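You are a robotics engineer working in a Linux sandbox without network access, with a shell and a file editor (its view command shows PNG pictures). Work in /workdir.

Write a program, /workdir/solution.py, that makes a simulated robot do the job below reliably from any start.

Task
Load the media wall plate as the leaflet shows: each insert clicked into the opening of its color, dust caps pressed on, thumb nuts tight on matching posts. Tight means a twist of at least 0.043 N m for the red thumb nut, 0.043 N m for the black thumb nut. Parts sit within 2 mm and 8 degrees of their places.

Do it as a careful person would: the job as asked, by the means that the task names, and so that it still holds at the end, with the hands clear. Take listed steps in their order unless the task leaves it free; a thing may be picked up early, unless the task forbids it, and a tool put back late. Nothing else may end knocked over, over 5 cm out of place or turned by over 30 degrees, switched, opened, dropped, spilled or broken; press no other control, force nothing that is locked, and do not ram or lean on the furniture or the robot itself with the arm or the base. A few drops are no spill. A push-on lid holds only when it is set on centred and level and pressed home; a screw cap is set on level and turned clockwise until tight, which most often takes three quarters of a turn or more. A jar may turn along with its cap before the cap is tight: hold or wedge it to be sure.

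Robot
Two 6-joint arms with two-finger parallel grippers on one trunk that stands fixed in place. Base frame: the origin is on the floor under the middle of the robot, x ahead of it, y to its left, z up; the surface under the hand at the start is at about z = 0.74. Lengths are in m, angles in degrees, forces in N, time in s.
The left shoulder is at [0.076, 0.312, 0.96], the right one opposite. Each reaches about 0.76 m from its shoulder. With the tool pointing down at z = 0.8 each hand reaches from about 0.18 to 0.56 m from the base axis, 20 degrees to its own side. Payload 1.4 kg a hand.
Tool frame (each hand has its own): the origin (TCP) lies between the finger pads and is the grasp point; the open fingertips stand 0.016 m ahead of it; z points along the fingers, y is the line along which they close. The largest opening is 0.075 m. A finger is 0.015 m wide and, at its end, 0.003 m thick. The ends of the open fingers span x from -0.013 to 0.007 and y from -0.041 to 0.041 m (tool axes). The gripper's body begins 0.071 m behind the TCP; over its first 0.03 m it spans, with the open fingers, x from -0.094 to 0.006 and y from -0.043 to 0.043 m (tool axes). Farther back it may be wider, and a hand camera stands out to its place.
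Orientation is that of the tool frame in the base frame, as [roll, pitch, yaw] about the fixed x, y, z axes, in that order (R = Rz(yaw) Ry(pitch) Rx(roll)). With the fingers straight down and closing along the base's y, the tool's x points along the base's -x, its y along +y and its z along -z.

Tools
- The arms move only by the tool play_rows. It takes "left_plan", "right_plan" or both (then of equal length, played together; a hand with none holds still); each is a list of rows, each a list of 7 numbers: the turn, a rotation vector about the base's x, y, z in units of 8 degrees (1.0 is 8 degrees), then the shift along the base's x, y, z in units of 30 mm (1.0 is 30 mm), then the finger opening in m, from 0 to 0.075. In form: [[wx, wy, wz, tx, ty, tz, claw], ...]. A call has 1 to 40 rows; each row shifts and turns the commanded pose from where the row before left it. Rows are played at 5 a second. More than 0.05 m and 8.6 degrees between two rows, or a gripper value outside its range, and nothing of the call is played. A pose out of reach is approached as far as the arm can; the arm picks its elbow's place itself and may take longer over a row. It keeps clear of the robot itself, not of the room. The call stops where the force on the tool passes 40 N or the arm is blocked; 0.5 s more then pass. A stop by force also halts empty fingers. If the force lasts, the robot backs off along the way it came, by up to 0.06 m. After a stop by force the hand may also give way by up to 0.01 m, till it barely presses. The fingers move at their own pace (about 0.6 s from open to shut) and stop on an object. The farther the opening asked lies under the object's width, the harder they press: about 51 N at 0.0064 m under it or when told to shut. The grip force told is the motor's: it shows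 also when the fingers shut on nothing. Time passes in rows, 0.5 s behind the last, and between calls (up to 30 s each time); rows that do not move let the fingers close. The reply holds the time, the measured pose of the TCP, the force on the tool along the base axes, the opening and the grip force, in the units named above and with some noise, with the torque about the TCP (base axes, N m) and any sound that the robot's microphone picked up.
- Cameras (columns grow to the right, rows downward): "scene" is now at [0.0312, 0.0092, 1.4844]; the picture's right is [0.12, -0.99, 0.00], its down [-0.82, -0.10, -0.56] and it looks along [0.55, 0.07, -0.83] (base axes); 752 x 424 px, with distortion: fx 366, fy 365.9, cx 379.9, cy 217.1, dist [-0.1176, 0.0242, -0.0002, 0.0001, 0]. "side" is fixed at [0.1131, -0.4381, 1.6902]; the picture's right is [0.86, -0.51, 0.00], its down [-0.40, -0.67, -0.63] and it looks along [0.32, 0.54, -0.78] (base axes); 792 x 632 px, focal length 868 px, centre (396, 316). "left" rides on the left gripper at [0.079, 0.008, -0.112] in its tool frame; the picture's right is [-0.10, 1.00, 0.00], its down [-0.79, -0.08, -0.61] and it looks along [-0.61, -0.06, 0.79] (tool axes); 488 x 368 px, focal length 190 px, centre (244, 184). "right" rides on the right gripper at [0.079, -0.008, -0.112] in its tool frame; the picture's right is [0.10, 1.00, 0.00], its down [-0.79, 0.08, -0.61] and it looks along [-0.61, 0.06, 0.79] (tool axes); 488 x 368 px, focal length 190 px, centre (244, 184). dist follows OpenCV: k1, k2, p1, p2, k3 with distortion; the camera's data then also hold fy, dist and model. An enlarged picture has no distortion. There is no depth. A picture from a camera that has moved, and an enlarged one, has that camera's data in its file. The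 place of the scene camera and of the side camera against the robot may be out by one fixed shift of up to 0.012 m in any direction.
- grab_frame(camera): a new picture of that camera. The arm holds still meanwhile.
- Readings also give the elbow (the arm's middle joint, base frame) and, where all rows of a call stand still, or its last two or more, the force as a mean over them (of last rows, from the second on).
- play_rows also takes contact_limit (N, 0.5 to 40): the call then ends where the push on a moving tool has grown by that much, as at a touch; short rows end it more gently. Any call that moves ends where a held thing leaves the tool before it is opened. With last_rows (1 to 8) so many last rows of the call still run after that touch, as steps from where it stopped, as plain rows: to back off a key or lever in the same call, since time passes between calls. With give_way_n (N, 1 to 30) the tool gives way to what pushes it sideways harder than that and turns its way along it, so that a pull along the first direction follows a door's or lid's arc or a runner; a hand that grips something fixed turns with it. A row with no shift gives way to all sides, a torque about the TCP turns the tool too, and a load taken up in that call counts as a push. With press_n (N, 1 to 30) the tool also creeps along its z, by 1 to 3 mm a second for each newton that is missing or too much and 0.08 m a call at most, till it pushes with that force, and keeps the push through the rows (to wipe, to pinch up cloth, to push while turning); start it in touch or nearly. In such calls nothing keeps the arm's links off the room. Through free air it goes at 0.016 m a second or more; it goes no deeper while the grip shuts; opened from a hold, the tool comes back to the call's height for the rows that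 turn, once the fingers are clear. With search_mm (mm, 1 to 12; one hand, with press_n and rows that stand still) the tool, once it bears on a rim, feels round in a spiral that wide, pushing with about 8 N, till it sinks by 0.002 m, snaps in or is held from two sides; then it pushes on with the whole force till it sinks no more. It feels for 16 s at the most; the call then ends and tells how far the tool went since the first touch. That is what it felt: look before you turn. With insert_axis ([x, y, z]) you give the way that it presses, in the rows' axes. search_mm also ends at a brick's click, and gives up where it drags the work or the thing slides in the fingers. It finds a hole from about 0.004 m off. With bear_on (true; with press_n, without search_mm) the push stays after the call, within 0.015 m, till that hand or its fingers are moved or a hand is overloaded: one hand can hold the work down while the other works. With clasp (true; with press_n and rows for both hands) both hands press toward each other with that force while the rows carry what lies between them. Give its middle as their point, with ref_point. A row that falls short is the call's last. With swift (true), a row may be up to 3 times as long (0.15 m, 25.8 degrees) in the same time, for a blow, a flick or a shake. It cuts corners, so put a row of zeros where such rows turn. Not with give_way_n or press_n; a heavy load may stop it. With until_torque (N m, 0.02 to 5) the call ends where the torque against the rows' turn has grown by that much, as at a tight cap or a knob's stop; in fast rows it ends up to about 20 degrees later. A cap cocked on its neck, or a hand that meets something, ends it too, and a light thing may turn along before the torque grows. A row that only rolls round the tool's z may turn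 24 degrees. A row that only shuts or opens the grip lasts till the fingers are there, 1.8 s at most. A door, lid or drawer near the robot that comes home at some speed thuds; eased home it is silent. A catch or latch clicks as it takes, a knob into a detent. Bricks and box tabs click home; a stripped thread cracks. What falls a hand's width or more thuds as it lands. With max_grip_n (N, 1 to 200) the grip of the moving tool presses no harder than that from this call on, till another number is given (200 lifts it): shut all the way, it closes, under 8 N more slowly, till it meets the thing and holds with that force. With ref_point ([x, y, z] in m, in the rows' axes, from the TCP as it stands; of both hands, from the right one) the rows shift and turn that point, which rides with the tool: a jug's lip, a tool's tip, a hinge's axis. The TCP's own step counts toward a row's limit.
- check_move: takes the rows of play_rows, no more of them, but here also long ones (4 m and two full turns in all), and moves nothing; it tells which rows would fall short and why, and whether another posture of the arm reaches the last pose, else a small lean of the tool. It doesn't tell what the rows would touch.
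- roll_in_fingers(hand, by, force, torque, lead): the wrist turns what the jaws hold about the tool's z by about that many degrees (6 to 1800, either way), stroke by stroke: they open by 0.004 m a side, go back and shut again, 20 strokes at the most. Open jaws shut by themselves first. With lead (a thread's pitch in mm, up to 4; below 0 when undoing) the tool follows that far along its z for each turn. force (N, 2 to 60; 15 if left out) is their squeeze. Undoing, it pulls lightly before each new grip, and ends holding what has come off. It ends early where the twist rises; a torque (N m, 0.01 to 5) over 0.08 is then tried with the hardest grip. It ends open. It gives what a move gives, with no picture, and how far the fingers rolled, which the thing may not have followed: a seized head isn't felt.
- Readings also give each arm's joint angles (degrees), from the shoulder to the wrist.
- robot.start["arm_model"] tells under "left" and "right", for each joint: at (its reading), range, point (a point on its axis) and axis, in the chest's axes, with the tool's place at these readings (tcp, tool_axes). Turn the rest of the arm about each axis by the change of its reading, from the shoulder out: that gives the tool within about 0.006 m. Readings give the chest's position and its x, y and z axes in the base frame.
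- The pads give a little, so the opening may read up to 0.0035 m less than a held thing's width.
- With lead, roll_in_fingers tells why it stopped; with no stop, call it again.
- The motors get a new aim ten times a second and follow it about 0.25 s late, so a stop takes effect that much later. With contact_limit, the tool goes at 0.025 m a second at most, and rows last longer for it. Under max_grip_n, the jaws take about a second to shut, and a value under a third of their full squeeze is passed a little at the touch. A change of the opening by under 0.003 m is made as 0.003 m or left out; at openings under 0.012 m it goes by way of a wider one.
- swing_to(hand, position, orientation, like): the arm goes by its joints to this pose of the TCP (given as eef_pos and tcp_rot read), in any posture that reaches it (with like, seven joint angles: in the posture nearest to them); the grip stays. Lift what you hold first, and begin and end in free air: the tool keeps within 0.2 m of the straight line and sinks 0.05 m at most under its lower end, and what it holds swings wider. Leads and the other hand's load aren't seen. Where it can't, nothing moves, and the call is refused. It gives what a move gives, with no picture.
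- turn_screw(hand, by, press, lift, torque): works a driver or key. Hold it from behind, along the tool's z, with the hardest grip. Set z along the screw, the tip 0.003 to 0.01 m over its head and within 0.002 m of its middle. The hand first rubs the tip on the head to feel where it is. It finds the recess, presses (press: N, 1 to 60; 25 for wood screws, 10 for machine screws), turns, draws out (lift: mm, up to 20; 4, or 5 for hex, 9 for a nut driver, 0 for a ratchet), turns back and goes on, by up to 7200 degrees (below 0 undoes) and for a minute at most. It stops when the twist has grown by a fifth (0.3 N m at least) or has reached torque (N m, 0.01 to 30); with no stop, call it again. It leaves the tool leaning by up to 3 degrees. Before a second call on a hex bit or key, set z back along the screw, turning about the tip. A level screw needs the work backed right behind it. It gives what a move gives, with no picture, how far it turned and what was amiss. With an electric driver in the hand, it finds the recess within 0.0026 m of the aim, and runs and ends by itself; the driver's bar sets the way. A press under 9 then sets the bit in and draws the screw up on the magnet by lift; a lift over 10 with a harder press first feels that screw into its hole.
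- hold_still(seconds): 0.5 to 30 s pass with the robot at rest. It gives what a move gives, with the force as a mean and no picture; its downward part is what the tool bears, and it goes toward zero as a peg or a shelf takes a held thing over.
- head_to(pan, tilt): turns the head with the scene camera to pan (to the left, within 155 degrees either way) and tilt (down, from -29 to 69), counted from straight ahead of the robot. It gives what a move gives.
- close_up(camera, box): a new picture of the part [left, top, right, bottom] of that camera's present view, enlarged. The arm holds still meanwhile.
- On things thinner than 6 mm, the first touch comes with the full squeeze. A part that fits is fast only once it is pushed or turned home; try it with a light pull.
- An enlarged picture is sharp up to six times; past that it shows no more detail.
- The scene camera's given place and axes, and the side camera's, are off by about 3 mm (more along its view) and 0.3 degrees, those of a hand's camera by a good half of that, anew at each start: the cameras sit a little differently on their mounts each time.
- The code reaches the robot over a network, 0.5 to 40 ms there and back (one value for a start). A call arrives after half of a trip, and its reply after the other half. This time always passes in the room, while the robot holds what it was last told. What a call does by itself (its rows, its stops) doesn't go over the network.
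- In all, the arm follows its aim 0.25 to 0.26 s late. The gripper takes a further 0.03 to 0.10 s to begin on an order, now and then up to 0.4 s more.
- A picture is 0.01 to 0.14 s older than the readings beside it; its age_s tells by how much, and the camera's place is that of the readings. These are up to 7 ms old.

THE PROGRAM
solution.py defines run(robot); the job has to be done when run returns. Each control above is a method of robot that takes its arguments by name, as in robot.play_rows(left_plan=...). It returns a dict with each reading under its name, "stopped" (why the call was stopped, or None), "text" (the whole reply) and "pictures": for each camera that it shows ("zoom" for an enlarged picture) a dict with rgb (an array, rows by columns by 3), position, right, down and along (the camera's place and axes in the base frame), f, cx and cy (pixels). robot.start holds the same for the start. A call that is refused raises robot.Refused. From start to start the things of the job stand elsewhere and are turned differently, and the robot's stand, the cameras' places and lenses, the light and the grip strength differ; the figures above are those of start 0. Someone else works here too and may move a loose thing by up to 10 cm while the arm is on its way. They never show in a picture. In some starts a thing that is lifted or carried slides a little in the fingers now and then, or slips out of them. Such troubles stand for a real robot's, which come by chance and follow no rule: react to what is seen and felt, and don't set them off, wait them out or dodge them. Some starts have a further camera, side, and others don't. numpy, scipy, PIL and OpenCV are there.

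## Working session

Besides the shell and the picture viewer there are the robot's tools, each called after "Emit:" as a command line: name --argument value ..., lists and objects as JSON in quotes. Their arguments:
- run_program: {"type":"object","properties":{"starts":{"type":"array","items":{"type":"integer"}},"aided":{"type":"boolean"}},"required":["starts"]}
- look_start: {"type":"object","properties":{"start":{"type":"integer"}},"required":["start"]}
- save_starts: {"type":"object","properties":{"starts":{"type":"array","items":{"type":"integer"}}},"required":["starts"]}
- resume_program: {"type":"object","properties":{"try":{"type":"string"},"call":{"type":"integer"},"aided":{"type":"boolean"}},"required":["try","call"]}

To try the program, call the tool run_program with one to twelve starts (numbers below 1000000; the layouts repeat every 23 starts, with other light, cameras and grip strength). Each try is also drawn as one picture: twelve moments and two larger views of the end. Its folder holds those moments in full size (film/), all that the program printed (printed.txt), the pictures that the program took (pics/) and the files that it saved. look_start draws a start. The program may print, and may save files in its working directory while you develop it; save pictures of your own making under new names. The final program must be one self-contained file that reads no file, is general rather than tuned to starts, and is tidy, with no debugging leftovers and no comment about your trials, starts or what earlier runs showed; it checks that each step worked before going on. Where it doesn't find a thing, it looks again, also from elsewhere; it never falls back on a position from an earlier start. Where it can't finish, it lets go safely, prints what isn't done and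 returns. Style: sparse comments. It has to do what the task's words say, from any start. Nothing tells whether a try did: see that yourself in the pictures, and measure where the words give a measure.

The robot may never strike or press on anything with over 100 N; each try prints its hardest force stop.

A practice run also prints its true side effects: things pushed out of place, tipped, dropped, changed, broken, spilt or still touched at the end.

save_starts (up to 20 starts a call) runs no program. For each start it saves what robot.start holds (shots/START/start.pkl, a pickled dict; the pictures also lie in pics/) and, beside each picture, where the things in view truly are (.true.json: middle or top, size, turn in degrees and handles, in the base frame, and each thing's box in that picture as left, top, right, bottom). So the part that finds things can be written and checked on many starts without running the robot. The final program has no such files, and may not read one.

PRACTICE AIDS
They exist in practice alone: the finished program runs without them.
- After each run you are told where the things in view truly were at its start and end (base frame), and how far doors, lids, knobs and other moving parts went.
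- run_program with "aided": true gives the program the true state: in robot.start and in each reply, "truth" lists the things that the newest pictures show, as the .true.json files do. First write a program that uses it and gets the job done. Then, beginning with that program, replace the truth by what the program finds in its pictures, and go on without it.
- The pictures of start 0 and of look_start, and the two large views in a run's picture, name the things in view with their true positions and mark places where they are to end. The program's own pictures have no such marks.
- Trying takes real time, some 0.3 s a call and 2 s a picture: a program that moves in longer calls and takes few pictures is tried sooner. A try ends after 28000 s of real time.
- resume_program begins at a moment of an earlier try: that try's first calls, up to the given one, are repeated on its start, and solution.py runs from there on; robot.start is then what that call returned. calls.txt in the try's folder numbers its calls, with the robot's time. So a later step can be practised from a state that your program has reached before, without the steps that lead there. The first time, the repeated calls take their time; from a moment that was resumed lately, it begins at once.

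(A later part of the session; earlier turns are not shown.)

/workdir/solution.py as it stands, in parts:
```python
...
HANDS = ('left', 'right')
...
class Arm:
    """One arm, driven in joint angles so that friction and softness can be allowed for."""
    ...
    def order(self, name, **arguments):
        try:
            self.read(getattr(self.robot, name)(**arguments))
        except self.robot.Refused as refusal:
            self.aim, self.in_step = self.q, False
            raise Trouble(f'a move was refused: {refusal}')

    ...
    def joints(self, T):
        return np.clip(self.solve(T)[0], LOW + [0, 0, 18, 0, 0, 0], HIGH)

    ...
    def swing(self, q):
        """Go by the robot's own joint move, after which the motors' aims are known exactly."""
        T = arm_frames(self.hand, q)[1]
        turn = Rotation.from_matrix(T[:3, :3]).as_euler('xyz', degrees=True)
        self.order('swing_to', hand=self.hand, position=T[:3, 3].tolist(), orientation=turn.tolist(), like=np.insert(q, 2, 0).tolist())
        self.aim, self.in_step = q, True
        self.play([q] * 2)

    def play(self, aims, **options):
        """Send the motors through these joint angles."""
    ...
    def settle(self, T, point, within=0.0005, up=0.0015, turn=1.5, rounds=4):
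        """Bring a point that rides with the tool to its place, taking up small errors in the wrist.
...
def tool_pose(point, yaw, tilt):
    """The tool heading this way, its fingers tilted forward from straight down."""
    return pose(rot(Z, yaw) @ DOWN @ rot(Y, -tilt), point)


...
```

```bash
cd /workdir
cat > dev/e_ident.py <<'E'
def run(robot):
    L = []
    arms = [Arm(robot, h) for h in HANDS]
    S = np.array([1, 1, -1, 1, 1, 1.0])
    for arm, (p, yaw, tilt) in zip(arms, (((0.55, 0.12, 0.92), 25, 40), ((0.42, -0.2, 0.88), 40, 10))):
        def rec(tag): L.append((arm.hand, tag, arm.reply['t'], arm.aim.copy(), arm.q.copy()))
        def hold(tag, n):
            for _ in range(n): arm.order('hold_still', seconds=0.5); rec(tag)
        q0 = arm.joints(tool_pose(p, yaw, tilt)); arm.swing(q0); rec('swing'); hold('swing', 4)
        for tag, ds in (('up', np.arange(.25, 3.6, .25)), ('down', np.arange(3.25, -3.6, -.25)), ('up2', np.arange(-3.25, .1, .25))):
            for d in ds: arm.play([q0 + S * d]); rec(tag)
            hold(tag + 'hold', 8)
        for s in (1, -1):
            arm.play([arm.q]); rec('centre'); hold('centre', 3)
            arm.play([arm.q + s * S * 2.5] * 2); rec('step'); hold('step', 6)
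        for s in (-1, 1):
            a = arm.aim; arm.play([a + s * S * np.array([15, 8, 8, 15, 15, 25]) * k / 5 for k in (1, 2, 3, 4, 5, 5)]); rec('fast'); hold('fast', 6)
        arm.swing(arm.joints(tool_pose((0.2, 0.47 * arm.side, 0.97), 50 * arm.side, 0)))
    pickle.dump(L, open('ident.pkl', 'wb'))
E
cat src/[a-i]_*.py dev/dbg.py dev/e_ident.py > solution.py && python3 -m py_compile solution.py && echo ok
```

```text
ok
```

Emit:
run_program --starts '[12,14,7]' --aided true

```text
start 12: the program ran to its end; ended at 220 s after 252 calls; force stops 0; side effects: none; picture: runs/024_start12/film.png
truly, at the start (base frame, m): wall plate holder middle [0.561, 0.028, 0.76], turned -88.0 degrees; grey video coupler middle [0.534, 0.329, 0.783], turned -68.0 degrees; orange data jack middle [0.552, 0.283, 0.782], turned -68.0 degrees; blue data jack middle [0.571, 0.236, 0.782], turned -68.0 degrees; black speaker post middle [0.527, -0.142, 0.76], turned -28.0 degrees; white coax coupler middle [0.611, -0.221, 0.748], turned -93.0 degrees; red speaker post middle [0.453, -0.139, 0.75], turned -174.0 degrees; dust cap middle [0.478, 0.329, 0.758], turned 175.0 degrees; dust cap middle [0.52, 0.202, 0.758], turned -175.0 degrees; red thumb nut middle [0.461, -0.218, 0.747], turned -104.0 degrees; black thumb nut middle [0.608, -0.293, 0.748], turned -112.0 degrees; jack parts board middle [0.523, 0.271, 0.758], turned -68.0 degrees; post parts board middle [0.54, -0.21, 0.758], turned -90.0 degrees
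truly, at the end (base frame, m): wall plate holder middle [0.561, 0.028, 0.76], turned -88.0 degrees; grey video coupler middle [0.534, 0.329, 0.783], turned -68.0 degrees; orange data jack middle [0.552, 0.283, 0.782], turned -68.0 degrees; blue data jack middle [0.571, 0.236, 0.782], turned -68.0 degrees; black speaker post middle [0.527, -0.142, 0.76], turned -28.0 degrees; white coax coupler middle [0.611, -0.221, 0.748], turned -93.0 degrees; red speaker post middle [0.453, -0.139, 0.75], turned -174.0 degrees; dust cap middle [0.478, 0.329, 0.758], turned 175.0 degrees; dust cap middle [0.52, 0.202, 0.758], turned -175.0 degrees; red thumb nut middle [0.461, -0.218, 0.747], turned -104.0 degrees; black thumb nut middle [0.608, -0.293, 0.748], turned -112.0 degrees; jack parts board middle [0.523, 0.271, 0.758], turned -68.0 degrees

start 14: the program ran to its end; ended at 225 s after 252 calls; force stops 0; side effects: none; picture: runs/024_start14/film.png
truly, at the start (base frame, m): wall plate holder middle [0.544, -0.08, 0.76], turned -86.0 degrees; grey video coupler middle [0.564, 0.232, 0.783], turned -81.0 degrees; orange data jack middle [0.572, 0.183, 0.782], turned -81.0 degrees; blue data jack middle [0.58, 0.134, 0.782], turned -81.0 degrees; black speaker post middle [0.533, -0.25, 0.76], turned 57.0 degrees; white coax coupler middle [0.619, -0.327, 0.75], turned -31.0 degrees; red speaker post middle [0.572, -0.36, 0.778], turned -90.0 degrees; dust cap middle [0.471, 0.17, 0.753], turned 63.0 degrees; dust cap middle [0.47, 0.076, 0.746], turned 56.0 degrees; red thumb nut middle [0.52, -0.289, 0.76], turned 76.0 degrees; black thumb nut middle [0.51, -0.34, 0.76], turned -90.0 degrees; jack parts board middle [0.541, 0.178,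 0.758], turned -81.0 degrees; post parts board middle [0.54, -0.31, 0.758], turned -90.0 degrees
truly, at the end (base frame, m): wall plate holder middle [0.544, -0.08, 0.76], turned -86.0 degrees; grey video coupler middle [0.564, 0.232, 0.783], turned -81.0 degrees; orange data jack middle [0.572, 0.183, 0.782], turned -81.0 degrees; blue data jack middle [0.58, 0.134, 0.782], turned -81.0 degrees; black speaker post middle [0.533, -0.25, 0.76], turned 57.0 degrees; white coax coupler middle [0.619, -0.327, 0.75], turned -31.0 degrees; red speaker post middle [0.572, -0.36, 0.778], turned -90.0 degrees; dust cap middle [0.471, 0.17, 0.753], turned 63.0 degrees; dust cap middle [0.47, 0.076, 0.746], turned 56.0 degrees; red thumb nut middle [0.52, -0.289, 0.76], turned 76.0 degrees; black thumb nut middle [0.51, -0.34, 0.76], turned -90.0 degrees; post parts board middle [0.54, -0.31, 0.758], turned -90.0 degrees

start 7: the program ran to its end; ended at 225 s after 252 calls; force stops 0; side effects: none; picture: runs/024_start7/film.png
truly, at the start (base frame, m): wall plate holder middle [0.549, 0.126, 0.76], turned -98.0 degrees; grey video coupler middle [0.572, 0.4, 0.783], turned -90.0 degrees; orange data jack middle [0.572, 0.35, 0.782], turned -90.0 degrees; blue data jack middle [0.572, 0.3, 0.782], turned -90.0 degrees; black speaker post middle [0.612, -0.103, 0.748], turned -114.0 degrees; white coax coupler middle [0.476, -0.001, 0.75], turned 115.0 degrees; red speaker post middle [0.572, -0.16, 0.778], turned -90.0 degrees; dust cap middle [0.459, 0.283, 0.749], turned -32.0 degrees; dust cap middle [0.498, 0.421, 0.758], turned 168.0 degrees; red thumb nut middle [0.51, -0.08, 0.76], turned -90.0 degrees; black thumb nut middle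 [0.51, -0.14, 0.76], turned -90.0 degrees; jack parts board middle [0.54, 0.35, 0.758], turned -90.0 degrees
truly, at the end (base frame, m): wall plate holder middle [0.549, 0.126, 0.76], turned -98.0 degrees; grey video coupler middle [0.572, 0.4, 0.783], turned -90.0 degrees; orange data jack middle [0.572, 0.35, 0.782], turned -90.0 degrees; blue data jack middle [0.572, 0.3, 0.782], turned -90.0 degrees; black speaker post middle [0.612, -0.103, 0.748], turned -114.0 degrees; white coax coupler middle [0.476, -0.001, 0.75], turned 115.0 degrees; red speaker post middle [0.572, -0.16, 0.778], turned -90.0 degrees; dust cap middle [0.459, 0.283, 0.749], turned -32.0 degrees; dust cap middle [0.498, 0.421, 0.758], turned 168.0 degrees; red thumb nut middle [0.51, -0.08, 0.76], turned -90.0 degrees; black thumb nut middle [0.51, -0.14, 0.76], turned -90.0 degrees; jack parts board middle [0.54, 0.35, 0.758], turned -90.0 degrees
```

```bash
cd /workdir && wc -l src/*.py && cat dev/e_ident.py
```

```text
   112 src/a_kin.py
   175 src/b_shapes.py
   102 src/c_things.py
   299 src/d_vision.py
   225 src/e_arm.py
   266 src/f_world.py
   163 src/g_plan.py
   559 src/h_job.py
  1901 total
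def run(robot):
    L = []
    arms = [Arm(robot, h) for h in HANDS]
    S = np.array([1, 1, -1, 1, 1, 1.0])
    for arm, (p, yaw, tilt) in zip(arms, (((0.55, 0.12, 0.92), 25, 40), ((0.42, -0.2, 0.88), 40, 10))):
        def rec(tag): L.append((arm.hand, tag, arm.reply['t'], arm.aim.copy(), arm.q.copy()))
        def hold(tag, n):
            for _ in range(n): arm.order('hold_still', seconds=0.5); rec(tag)
        q0 = arm.joints(tool_pose(p, yaw, tilt)); arm.swing(q0); rec('swing'); hold('swing', 4)
        for tag, ds in (('up', np.arange(.25, 3.6, .25)), ('down', np.arange(3.25, -3.6, -.25)), ('up2', np.arange(-3.25, .1, .25))):
            for d in ds: arm.play([q0 + S * d]); rec(tag)
            hold(tag + 'hold', 8)
        for s in (1, -1):
            arm.play([arm.q]); rec('centre'); hold('centre', 3)
            arm.play([arm.q + s * S * 2.5] * 2); rec('step'); hold('step', 6)
        for s in (-1, 1):
            a = arm.aim; arm.play([a + s * S * np.array([15, 8, 8, 15, 15, 25]) * k / 5 for k in (1, 2, 3, 4, 5, 5)]); rec('fast'); hold('fast', 6)
        arm.swing(arm.joints(tool_pose((0.2, 0.47 * arm.side, 0.97), 50 * arm.side, 0)))
    pickle.dump(L, open('ident.pkl', 'wb'))
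```

```bash
cd /workdir && cat src/e_arm.py
```

```text
# ---------------------------------------------------------------- arms

STIFFNESS = np.array([80, 80, 80, 10, 10, 10.0])
SHOULDER = np.eye(6)[1]
OPEN = 0.075


class Trouble(Exception):
    """A step did not go as planned."""


def gap_of(A, B):
    """Turn (degrees) and shift (mm) from A to B, in A's axes."""
    D = inv(A) @ B
    return np.r_[np.degrees(rotvec(D[:3, :3])), 1000 * D[:3, 3]]


class Arm:
    """One arm, driven in joint angles so that friction and softness can be allowed for."""

    def __init__(self, robot, hand):
        self.robot, self.hand, self.side, self.clicked = robot, hand, side_of(hand), False
        self.read(robot.hold_still(seconds=0.5))
        self.aim, self.claw, self.in_step, self.parked = self.q, OPEN, False, False
        self.lens, self.white = robot.grab_frame(camera=hand)['pictures'][hand], (255, 255, 255)
        self.mount = self.rated_mount = self.read_mount = inv(self.read_pose) @ camera_of(self.lens)
        self.offsets, self.base = np.zeros(6), np.zeros(3)
        self.lag = np.array([[0.4, 1.4, 1, 1, 1, 0.7], [-0.4, -1.4, -1, -1, -1, -0.7]])
        self.part = self.held = None

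    def read(self, reply):
        h, self.reply = self.hand, reply
        R = Rotation.from_euler('xyz', reply[h + '_tcp_rot'], degrees=True).as_matrix()
        self.read_pose = pose(R, reply[h + '_eef_pos'])
        self.q = solve_arm(h, self.read_pose)[0]
        self.gap, self.torque = reply[h + '_finger_gap'], np.array(reply[h + '_torque'])
        self.clicked |= 'snap' in reply['text'] or 'click' in reply['text']
        check_time(reply)  #dbg
        self.force = np.array(reply.get(h + '_mean force', reply[h + '_ft_force']))  #dbg

    def order(self, name, **arguments):
        try:
            self.read(getattr(self.robot, name)(**arguments))
        except self.robot.Refused as refusal:
            self.aim, self.in_step = self.q, False
            raise Trouble(f'a move was refused: {refusal}')

    def tool(self, q=None):
        return shifted(arm_frames(self.hand, (self.q if q is None else q) + self.offsets)[1], self.base)

    def body(self):
        return [(hand_model(round(1000 * self.gap)), self.tool())]

    def solve(self, T):
        T = np.array(T)
        T[..., :3, 3] -= self.base
        q, reach, _ = solve_arm(self.hand, T)
        q = q - self.offsets
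        return q, reach, np.minimum(q - LOW, HIGH - q).min(-1)

    def joints(self, T):
        return np.clip(self.solve(T)[0], LOW + [0, 0, 18, 0, 0, 0], HIGH)

    def jacobian(self, q, point):
        """Shift of a point that rides with the tool, and the tool's turn, for each radian of each joint."""
        T = self.tool(q)
        moved = [self.tool(q + d) @ inv(T) for d in np.eye(6) * 0.01]
        return np.array([np.r_[apply(D, point) - point, rotvec(D[:3, :3])] for D in moved]).T / np.radians(0.01)

    def arc(self, point):
        """The way along which the shoulder alone raises a point, for each metre of height."""
        way = self.jacobian(self.q, point)[:3, 1]
        return way / way[2]

    def rest(self):
        """Wait till the arm has stopped creeping."""
        for _ in range(5):
            before = self.read_pose[:3, 3]
            self.order('hold_still', seconds=0.5)
            if np.linalg.norm(self.read_pose[:3, 3] - before) < 0.0003:
                return

    def look(self, point, width):
        for _ in range(3):
            camera = self.tool() @ self.mount
            picture = zoom(self.robot, self.hand, self.lens, camera, point, width)
            if np.linalg.norm((self.read_pose @ self.read_mount)[:3, 3] - picture['position']) < 0.0006:
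                break
            say('     crept %.1f' % (1000 * np.linalg.norm((self.read_pose @ self.read_mount)[:3, 3] - picture['position'])))  #dbg
            self.rest()
        return View(picture, camera, self.white, shaded=True)

    def swing(self, q):
        """Go by the robot's own joint move, after which the motors' aims are known exactly."""
        T = arm_frames(self.hand, q)[1]
        turn = Rotation.from_matrix(T[:3, :3]).as_euler('xyz', degrees=True)
        self.order('swing_to', hand=self.hand, position=T[:3, 3].tolist(), orientation=turn.tolist(), like=np.insert(q, 2, 0).tolist())
        self.aim, self.in_step = q, True
        self.play([q] * 2)

    def play(self, aims, **options):
        """Send the motors through these joint angles."""
        path, pace = [self.aim], 3 if options.get('swift') else 1
        for q in aims:
            A, B, last = arm_frames(self.hand, path[-1])[1], arm_frames(self.hand, q)[1], path[-1]
            n = 1 + int(max(np.linalg.norm(B[:3, 3] - A[:3, 3]) / 0.04, angle(B @ inv(A)) / 7, np.abs(q - last).max() / 9) / pace)
            path += [last + (q - last) * (i + 1) / n for i in range(n)]
        poses = [arm_frames(self.hand, q)[1] for q in path]
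        rows = [[*(np.degrees(rotvec(B[:3, :3] @ A[:3, :3].T)) / 8).tolist(), *((B[:3, 3] - A[:3, 3]) / 0.03).tolist(), float(self.claw)]
                for A, B in zip(poses, poses[1:])]
        for i in range(0, len(rows), 40):
            self.order('play_rows', **{self.hand + '_plan': rows[i:i + 40]}, **options)
            if extra(self.reply): say('      >', *extra(self.reply))  #dbg
            if self.reply['stopped']:
                self.aim, self.in_step = self.q, False
                raise Trouble(self.reply['stopped'])
        self.aim = path[-1]

    def follow(self, path, still=1, learn=True):
        """Bring the joints along this path; each motor's aim leads by what its friction takes."""
        before, last, lead, aims = self.q, self.q, np.clip(self.aim - self.q, self.lag[1], self.lag[0]), []
        for q in path:
            moving = np.abs(q - last) > 0.04
            lead = np.where(moving, np.where(q > last, self.lag[0], self.lag[1]), lead)
            last = np.where(moving, q, last)
            aims.append(q + lead)
        self.play(aims + aims[-1:] * still)
        for way in range(2 * learn):
            moved = (lead == self.lag[way]) & (np.abs(self.q - before) > 0.6)
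            self.lag[way] += 0.5 * moved * np.clip(self.aim - self.q - self.lag[way], -0.6, 0.6)

    def line(self, T, step=0.012, **options):
        A = self.tool()
        n = 1 + int(max(np.linalg.norm(T[:3, 3] - A[:3, 3]) / step, angle(T @ inv(A)) / 5))
        self.follow(self.joints([blend(A, T, (i + 1) / n) for i in range(n)]), **options)

    def settle(self, T, point, within=0.0005, up=0.0015, turn=1.5, rounds=4):
        """Bring a point that rides with the tool to its place, taking up small errors in the wrist.

        An error in height is counted along the arc on which the shoulder would lower the point."""
        local, push = apply(inv(T), point), np.zeros(6)
        weigh = np.diag(1 / np.r_[within, within, up, np.full(3, np.radians(turn))])
        weigh[:2, 2] = -self.arc(point)[:2] / within
        for _ in range(rounds):
            now = self.tool()
            error = weigh @ np.r_[point - apply(now, local), rotvec(T[:3, :3] @ now[:3, :3].T)]
            if np.abs(error).max() < 1:
                return
            J = weigh @ self.jacobian(self.q, apply(now, local)) * np.radians(1)
            choices = []
            for free in itertools.product((0, 1), repeat=6):
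                step = np.linalg.solve((J * free).T @ (J * free) + 0.03 * np.eye(6), (J * free).T @ error)
                scatter = (J * free * [0.15, 0.25, 0.25, 0.15, 0.15, 0.15]) ** 2
                choices.append((((error - J @ step) ** 2).sum() + 0.5 * scatter.sum() + 0.03 * step @ step, step))
            step, before = min(choices, key=lambda c: c[0])[1], self.q
            self.follow([self.q + step + np.where(push * step > 0, push, 0)] * 2, still=0, learn=False)
            stuck = (np.abs(step) > 0.04) & (np.abs(self.q - before) < np.minimum(0.08, 0.4 * np.abs(step)))
            push = stuck * (np.where(push * step > 0, push, 0) + 0.15 * np.sign(step))

    def load(self, q, point, force):
        """How far the motors' aims must lead for the tool to bear on a point with this force."""
        return np.degrees(force @ self.jacobian(q, point)[:3] / STIFFNESS)

    def skid(self, point):
        """The level way in which a point slips when the wrist gives under it."""
        wrist = self.jacobian(self.q, point)[:3, 3:]
        return unit(wrist @ wrist[2] * [1, 1, 0])

    def brace(self, point):
        """Set the aims within the joints' friction so that a light touch from below moves none of them."""
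        spare = (self.lag[0] - self.lag[1]) / 5
        aim = self.q + self.lag.mean(0) + np.clip(self.load(self.q, point, -2 * Z), -spare, spare)
        self.play([np.where(SHOULDER, self.aim, aim)])

    def rock(self, rise, point):
        """Raise or lower a point by the shoulder alone, so that the other joints stay where they were set. A light touch ends it."""
        goal = self.q[1] + np.degrees(rise / self.jacobian(self.q, point)[2, 1])
        way, lag, most = (1, self.lag[0, 1], 0.8) if rise < 0 else (-1, self.lag[1, 1], 2)
        aim = self.aim + SHOULDER * way * max(way * (self.q[1] + lag - self.aim[1]) - 0.5, 0)
        while way * (goal - self.q[1]) > 0.08 and way * (aim[1] - self.q[1] - lag) < most:
            last, aim = aim, aim + SHOULDER * way * np.clip(0.8 * way * (goal - self.q[1]), 0.15, 0.6)
            self.play([(last + aim) / 2, aim])

    def stir(self, point, growth, drop, push):
        """Bear lightly on a point and push it round in a widening spiral, till it drops by so much or strays; then push it down."""
        q, local = self.q, apply(inv(self.tool()), point)
        rest = q + np.where(SHOULDER, self.lag[0], self.lag.mean(0))
        for first in range(0, int(13 / growth), 7):
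            forces = [(1 + growth * i / 6) * rot(Z, 60 * i) @ X - 2.5 * Z for i in range(first, first + 7)]
            self.play([rest + self.load(q, point, force) for force in forces])
            moved = apply(self.tool(), local) - point
            say('     stir %.1f' % np.linalg.norm(forces[-1][:2]), np.round(1000 * np.r_[moved @ self.skid(point), moved @ np.cross(Z, self.skid(point)), moved[2]], 1))  #dbg
            if moved[2] < -drop or np.linalg.norm(moved[:2]) > 0.005:
                break
        self.play([rest + self.load(q, point, -force * Z) for force in (3, push, push, 3)])
        self.play([self.q + self.lag.mean(0)])

    def grip(self, opening, force=None):
        self.claw = float(np.clip(opening, 0, OPEN))
        self.play([self.aim], **({'max_grip_n': force} if force else {}))

    def find_fingers(self):
        """Correct the camera's place on the gripper by where it sees the open fingers."""
        tool, wire = self.tool(), finger_outline(1000 * OPEN)
        view = self.look(tool[:3, 3], 0.135)
        fits = [locate(view, wire, tool @ pose(None, self.mount[:3, 2] * d), 16, spread_of(0.2, 2)) for d in (-0.003, 0, 0.003)]
        score, T = max(fits, key=lambda f: f[0])
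        say('fingers', self.hand, round(score, 2), gap_of(tool, T))  #dbg
        if score > 0.3:
            self.mount = self.rated_mount = shifted(self.mount, -apply(inv(tool), T[:3, 3]))

    def calibrate(self, sightings):
        """Fit the joints' offsets to pairs of joint readings and true poses of the hand's camera."""
        def mount(x):
            return self.rated_mount @ twist(np.r_[np.radians(x[9:12]), x[12:] / 1000])

        def misfit(x):
            gaps = [gap_of(shifted(arm_frames(self.hand, q + x[:6])[1], x[6:9] / 1000) @ mount(x), C) for q, C in sightings]
            return np.r_[np.ravel(np.array(gaps) * [4, 4, 4, 1, 1, 1]), x / np.repeat([2, 2, 5, 0.15, 0.3], 3)]

        x = least_squares(misfit, np.zeros(15), loss='soft_l1', f_scale=2).x
        self.offsets, self.base, self.mount = x[:6], x[6:9] / 1000, mount(x)
        self.residual = np.abs(misfit(x)[:-15].reshape(-1, 6)).max(0) / [4, 4, 4, 1, 1, 1]  #dbg
```

```bash
cd /workdir && sed -n 1,290p src/h_job.py
```

```text
# ---------------------------------------------------------------- the job

TILES = [(x, y, 0.75) for x in (0.58, 0.36) for y in (0.35, 0.03, -0.29)]
CALIBRATION = (((-0.08, 0.1, 0.16), -70, 10), ((-0.04, 0.05, 0.12), -20, 25), ((-0.08, 0, 0.13), 15, 20),
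               ((-0.15, 0.03, 0.09), -10, 50), ((-0.03, 0.2, 0.11), -45, 25))
PUSHES = (10, 14, 17, 20, 23, 26, 29, 32, 36, 42)
NUT_OPENING, TIGHT = 0.033, 0.075
SETBACKS = (0.0008, 0.0026, -0.0008, 0.0016, 0, 0.0038)


def across(T):
    """The way up from a grasp that keeps the part between the fingers."""
    return unit(Z - T[2, 1] * T[:3, 1])


class Job:
    def __init__(self, robot):
        self.robot, self.world, self.rng = robot, World(), np.random.default_rng(0)
        self.arms = [Arm(robot, hand) for hand in HANDS]
        self.lens, self.scene_camera, self.tiles = None, None, []
        JOB.append(self)  #dbg

    # ------------------------------------------------------------ moving

    def travel(self, arm, T):
        """Move up, across and down to T, no higher than need be."""
        for other in self.arms:
            if other is not arm:
                self.park(other)
        arm.parked, others = False, self.world.others(arm.part)
        points, margins = hand_points(round(1000 * arm.gap), round(1000 * max(arm.gap, arm.claw)))
        if arm.part:
            points = np.vstack([points, apply(arm.held, arm.part.model.at[::6])])
        cloud = points, np.r_[margins, np.zeros(len(points) - len(margins))] + 0.008

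        def above(S, floor):
            return raised(S, max(0, floor - apply(S, points)[:, 2].min()))

        home = tool_pose((0.35, 0.25 * arm.side, 0.92), 0, 10)
        for floor, via in ((0, []), (0.775, []), (0.8, []), (0.835, []), (0.87, []), (0.87, [home])):
            stops, path = [arm.joints(above(S, floor)) for S in (arm.tool(), *via, T)], []
            for a, b in zip(stops, stops[1:]):
                steps = np.linspace(0, np.pi, 3 + int(np.abs(b - a).max() / 5))
                path += [above(arm.tool(a + (b - a) * (1 - np.cos(s)) / 2), floor) for s in steps]
            if room(np.array(path), cloud, others).min() > 1:
                break
        if path[0][2, 3] > arm.tool()[2, 3] + 0.002:
            arm.line(path[0], 0.02, still=0)
        if not arm.in_step:
            arm.swing(arm.q)
        arm.follow(arm.joints(path[1:]))
        if path[-1][2, 3] > T[2, 3] + 0.002:
            arm.line(T, 0.02)
        if np.abs(arm.q - arm.joints(T)).max() > 4:
            arm.in_step = False
            say('short', arm.q, arm.joints(T))  #dbg
            raise Trouble('the arm fell short')

    def park(self, arm):
        if not arm.parked:
            T = tool_pose((0.2, 0.47 * arm.side, 0.97), 50 * arm.side, 0)
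            arm.claw = OPEN
            if self.world.holder is not None:
                self.travel(arm, T)
            arm.swing(arm.joints(T))
            arm.parked = True

    # ------------------------------------------------------------ seeing

    def scene(self, point, width, white=(255, 255, 255)):
        return View(zoom(self.robot, 'scene', self.lens, camera_of(self.lens), point, width), self.scene_camera, white)

    def survey(self):
        """Find the holder, the boards, the leaflet and all loose parts with the head's camera."""
        world = self.world
        for arm in self.arms:
            self.park(arm)
        if self.lens is None:
            self.robot.head_to(pan=0, tilt=55)
            self.lens = self.robot.grab_frame(camera='scene')['pictures']['scene']
            self.scene_camera = camera_of(self.lens)
        overview = self.scene((0.62, 0.03, 0.76), 1.15)
        found = world.scan(overview, world.holder_model, PLATE_TOP, (0.45, 0.6), 1)
        if not found:
            raise Trouble('the wall plate was not found')
        T, close = found[0], self.scene(found[0][:3, 3], 0.32)
        for reach in (10, 4):
            T = fit([close], world.holder_model, T, spread_of((0.3, 0.3, 3), 15 if world.holder is None else np.array([9, 9, 0.3])), (), reach)
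        white = world.white(close, T)
        if world.holder is None:
            overview.camera = self.scene_camera = raised(self.scene_camera, PLATE_TOP - T[2, 3])
        world.move_holder(pose(rot(Z, np.degrees(np.arctan2(T[1, 0], T[0, 0]))), (*T[:2, 3], PLATE_TOP)))
        near = [p.last_seen - 0.07 * X for p in world.parts if not p.seated and p.last_seen is not None and p.last_seen[0] < 0.42]
        self.tiles = [self.scene(point, 0.4, white) for point in TILES + near]
        world.boards = [fit(self.tiles, world.board_model, T, spread_of((0.1, 0.1, 2), np.array([4, 4, 0.5])), (), 6)
                        for T in world.scan(overview, world.board_model, BOARD_TOP, (0.45, 0.6), 2)]
        world.leaflet = next(iter(world.scan(overview, world.leaflet_model, TABLE, (0.72,), 1)), world.leaflet)
        world.find_parts(self.tiles, [part for part in world.parts if not part.seated])
        log_survey(self)  #dbg

    def calibrate(self, arm):
        """Learn the arm's errors from how its camera sees the plate."""
        world, sightings, whites = self.world, [], []
        for offset, yaw, tilt in CALIBRATION:
            point = world.holder[:3, 3]
            T = tool_pose(point + np.array(offset) * [1, arm.side, 1], yaw * arm.side, tilt)
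            poses = np.array([shifted(T, np.array([-0.6, 0.8 * arm.side, 0]) * back) for back in np.arange(0, 0.25, 0.01)])
            self.travel(arm, poses[np.maximum(strain(arm, poses), 0.1).argmin()])
            if not sightings:
                arm.find_fingers()
            view = arm.look(point, 0.29)
            score, T = locate(view, world.holder_model, world.holder, 100, spread_of(5, 20), arm.body(), (-4, 0, 4), (0.9, 0.95, 1, 1.05, 1.1))
            say('cal', arm.hand, round(score, 2), gap_of(world.holder, T))  #dbg
            if score > 0.45:
                sightings.append((arm.q, world.holder @ inv(T) @ view.camera))
                whites.append(world.white(view, T))
                arm.calibrate(sightings)
        if len(sightings) < 3:
            raise Trouble(f'the {arm.hand} camera did not find the plate')
        arm.white = np.median(whites, axis=0)
        say('   offsets', arm.offsets, arm.base * 1000, 'residual', arm.residual, 'white', arm.white)  #dbg

    def vantage(self, arm, point, like=None, axis=None):
        """Bring the hand's camera to where it has a clear view of a point and what is round it. Tells whether it could."""
        T = np.array([tool_pose(point, yaw, tilt) @ pose(None, (0.004, 0, -back))
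                      for yaw in range(-180, 180, 15) for tilt in range(-30, 45, 10) for back in (0.05, 0.07, 0.09)])
        T = T[strain(arm, T) < NEVER]
        points, margins = hand_points(75, 75)
        T = T[room(T, (points, margins + 0.012), self.world.others()) > 1]
        if not len(T):
            return False
        eyes = T[:, :3, :3] @ EYE + T[:, :3, 3]
        sight = eyes - point
        distance = np.linalg.norm(sight, axis=1)
        ring = point + 0.012 * np.array([0 * X, X, Y, -X, -Y])
        cost = strain(arm, T) + 2 * np.mean([~in_sight(eyes, p, self.world.fixtures()) for p in ring], axis=0)
        cost += ((np.degrees(np.arcsin(sight[:, 2] / distance)) - 52) / 30) ** 2 + 5 * distance + 0.15 * self.rng.random(len(T))
        if like is not None:
            cost += 0.25 * np.linalg.norm(T[:, :3, :3] - like[:3, :3], axis=(1, 2))
        if axis is not None:
            cost += 4 * np.maximum(0.55 - np.abs(sight @ axis) / distance, 0)
        arm.claw = OPEN
        self.travel(arm, T[cost.argmin()])
        return True

    def registered(self, arm, point):
        """A wide view from the hand, its camera put right by the holder or else a board that it shows."""
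        view, world, anchored = arm.look(point, 0.22), self.world, False
        for i, (model, T) in enumerate([(world.holder_model, world.holder)] + [(world.board_model, T) for T in world.boards]):
            others = [o for o in world.others() if o[1] is not T] + arm.body()
            if len(view.outline(model, T, others)[0]) > 0.12 * len(model.at):
                origin = pose(None, point)
                group = Group([(model, T)], origin)
                spread = spread_of((0.1, 0.1, 2), np.array([4, 4, 0.5])) if anchored else spread_of((0.7, 0.7, 2), 4)
                score, seen = locate(view, group, origin, 0.012 * view.scale(point), spread, others)
                say('   register', i, round(score, 2), gap_of(origin, seen)); show(view, [(group, seen)], 'register', others)  #dbg
                if score < 0.3:
                    raise Trouble('things are not where they stood')
                if anchored:
                    world.boards[i - 1] = seen @ inv(origin) @ T
                else:
                    view.camera, anchored = origin @ inv(seen) @ view.camera, True
        return view

    def inspect(self, arm, part, like=None):
        """See from close by how the part lies."""
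        world, point, sure = self.world, part.middle(), False
        if self.vantage(arm, point, like, None if part.is_insert else part.pose[:3, 2]):
            wide = self.registered(arm, point)
            correction = wide.camera @ inv(arm.tool() @ arm.mount)
            view = arm.look(point, 0.1)
            view.camera = correction @ view.camera
            found = world.recognise(view, part, point, arm.body(), slack=0.004)
            show(view, [(part.model, T) for _, T in found[:1]], 'inspect', world.others(part) + arm.body())  #dbg
            evidence, T = found[0] if found else (0, None)
            sure = world.credible(view, part, evidence, T, arm.body())
            if not sure:
                view, (evidence, T) = wide, world.search([wide], part, arm.body())
                sure = world.credible(view, part, evidence, T, arm.body())
            say('   inspect', [round(e) for e, _ in found[:5]], round(evidence), sure, T is not None and gap_of(part.pose, T), T is not None and versus_truth(self, part, T))  #dbg
        if not sure:
            part.not_at.append(point)
            raise Trouble('it is not where it was seen')
        part.odds = np.clip(part.odds, -40, 40) * round(T[:3, 2] @ part.pose[:3, 2])
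        part.odds += 100 * part.is_nut * (world.started(part, T) - world.started(part, T @ part.flip))
        part.weigh_ends(view, T, world.others(part) + arm.body())
        if not part.is_insert: say('   odds %.0f' % part.odds)  #dbg
        part.pose = world.settled(part, part.likelier(T))
        part.last_seen = part.middle()

    def find(self, part):
        """Look for a part with the head's camera, then with the hands' cameras behind and beside things."""
        world, part.odds = self.world, 0.0
        self.survey()
        hideouts = [apply(T, (x, 0.075, -0.004)) for T in world.boards for x in (-0.055, 0.055)]
        hideouts += [apply(world.holder, p) for p in ((-0.06, 0.1, -0.03), (0.06, 0.1, -0.03), (0.125, 0, -0.03), (-0.125, 0, -0.03), (0, 0, 0.01))]
        kin = [p.middle() for p in world.parts if p.pose is not None and (p.is_nut or p.has_rods) == (part.is_nut or part.has_rods) and not p.seated]
        near = np.mean(kin or hideouts, axis=0) if part.last_seen is None else part.last_seen
        for point in sorted(hideouts + [near], key=lambda p: np.linalg.norm(p - near)):
            arm = self.nearer(point)
            if part.pose is None and self.vantage(arm, point):
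                evidence, T = world.search([self.registered(arm, point)], part, arm.body())
                say('   sweep', 1000 * point, round(evidence))  #dbg
                part.pose = world.settled(part, T) if evidence > 30 else None
        if part.pose is None:
            part.not_at = []
            raise Trouble('it was not found')

    def nearer(self, point):
        return self.arms[int(point[1] < 0)]

    def sight(self, arm, part, T, reach, spread, others=(), trust=1.0):
        """The part's pose as the hand's camera sees it. Its distance, which a picture tells poorly, is trusted only in part."""
        middle, others = part.middle(T), [*others, *arm.body()]
        view = arm.look(middle, 2.7 * (part.model.radius + reach))
        found = [locate(view, part.model, T, r * view.scale(middle), spread, others) for r in (reach, reach / 4)]
        evidence, score, seen = max(((view.evidence(part.model, H, others), s, H) for s, H in found), key=lambda f: f[0])
        part.weigh_ends(view, seen, others)
        ray = unit(part.middle(seen) - view.eye)
        say('   sight', round(score, 2), round(evidence), '' if part.is_insert else 'odds %.0f' % part.odds, gap_of(pose(arm.tool()[:3, :3], middle), pose(seen[:3, :3] @ T[:3, :3].T @ arm.tool()[:3, :3], part.middle(seen))), 'depth %.1f' % (1000 * (part.middle(seen) - middle) @ ray)); show(view, [(part.model, seen)], 'sight', others)  #dbg
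        if score < 0.22 or score < 0.33 and evidence < 15:
            raise Trouble('it is not where it should be')
        return shifted(seen, (trust * (0.7 if part.is_insert else 0.4) - 1) * ((part.middle(seen) - middle) @ ray) * ray)

    def sight_held(self, arm, others=()):
        part, T = arm.part, arm.tool() @ arm.held
        axes = np.kron(np.eye(2), arm.tool()[:3, :3])
        spread = axes @ spread_of((0.7, 2, 0.7), np.array([2, 1, 2])) @ axes.T
        sunk = part.has_rods and others and apply(T, part.model.points)[:, 2].min() < others[0][1][2, 3] + 0.001
        seen = self.sight(arm, part, T, 0.006, spread, others, 0 if sunk else 1)
        arm.held = inv(arm.tool()) @ seen

    def sight_holder(self, arm, T, point, reach=0.005):
        """The holder's pose as the hand's camera sees it, T being the expected one."""
        world, origin = self.world, pose(None, point)
        seated = [(p.model, T @ inv(world.holder) @ p.pose) for p in world.parts if p.seated]
        group = Group([(world.holder_model, T), *seated], origin)
        others = arm.body() + ([(arm.part.model, arm.tool() @ arm.held)] if arm.part else [])
        view = arm.look(point - 0.01 * Z, 0.19)
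        ray, spread = unit(point - view.eye), spread_of(0.7, 2)
        if ray[2] > -0.22:  # Seen edge-on, the plate does not show its distance.
            spread[3:, 3:] -= 0.999 * spread[3, 3] * np.outer(ray, ray)
        score, seen = locate(view, group, origin, reach * view.scale(point), spread, others)
        say('   holder', round(score, 2), gap_of(origin, seen)); show(view, [(group, seen)], 'holder', others)  #dbg
        if score < 0.35:
            raise Trouble('the plate is not where it stood')
        return seen @ inv(origin) @ T

    # ------------------------------------------------------------ taking and leaving

    def take(self, part, grasp):
        arm, G, T = grasp.arm, grasp.tool, part.pose
        up, others = across(T @ G), self.world.others(part)
        arm.claw = min(OPEN, grasp.width + 2 * grasp.spare + 0.001)
        self.travel(arm, shifted(T @ G, 0.03 * up))
        for height, reach in ((0.014, 0.01), (0.003, 0.005), (0, 0.003)):
            camera = arm.tool() @ arm.mount
            if in_sight(apply(T, part.model.spot), camera[:3, 3], others).mean() > 0.3:
                seen = self.sight(arm, part, T, reach, spread_of((0.7, 0.7, 2), 3), others)
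            else:
                seen = camera @ inv(self.registered(arm, part.middle()).camera) @ part.pose
            others, T = [(model, shifted(S, part.middle(seen) - part.middle(T))) for model, S in others], seen
            goal = shifted(T @ G, height * up)
            if height:
                arm.line(goal, 0.005, learn=height > 0.01)
            arm.settle(goal, apply(goal, PAD), 0.0008, 0.002 if height else 0.0008, 2, 2)
        miss = gap_of(T @ G @ pose(None, PAD), arm.tool() @ pose(None, PAD))
        arm.grip(0, 15 if not (part.is_insert and grasp.exact) else 200 if grasp.width < 0.025 else 25)
        say('   gripped', miss, 'gap %.1f of %.1f' % (1000 * arm.gap, 1000 * grasp.width), arm.force)  #dbg
        if arm.gap < 0.4 * grasp.width:
            raise Trouble('the fingers missed it')
        arm.part, arm.clicked = part, False
        arm.held = pose(None, PAD) @ twist(np.r_[np.radians(-miss[:3]), -miss[3:] / 1000] * [0, 1, 0, 1, 0, 1]) @ pose(None, -PAD) @ inv(G)

    def lift(self, arm, height=0.03):
        arm.line(raised(arm.tool(), height), 0.007, learn=False)

    def release(self, arm):
        part, arm.part = arm.part, None
        part.pose = self.world.seat(part) if part.seated else arm.tool() @ arm.held
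        part.last_seen = part.middle()
        arm.grip(arm.gap + 0.011)
        arm.line(shifted(arm.tool(), 0.035 * across(arm.tool())), 0.008, learn=False)

    def put_down(self, arm, T):
        goal = T @ inv(arm.held)
        self.travel(arm, raised(goal, 0.02))
        arm.line(raised(goal, -0.002), 0.005, learn=False)
```

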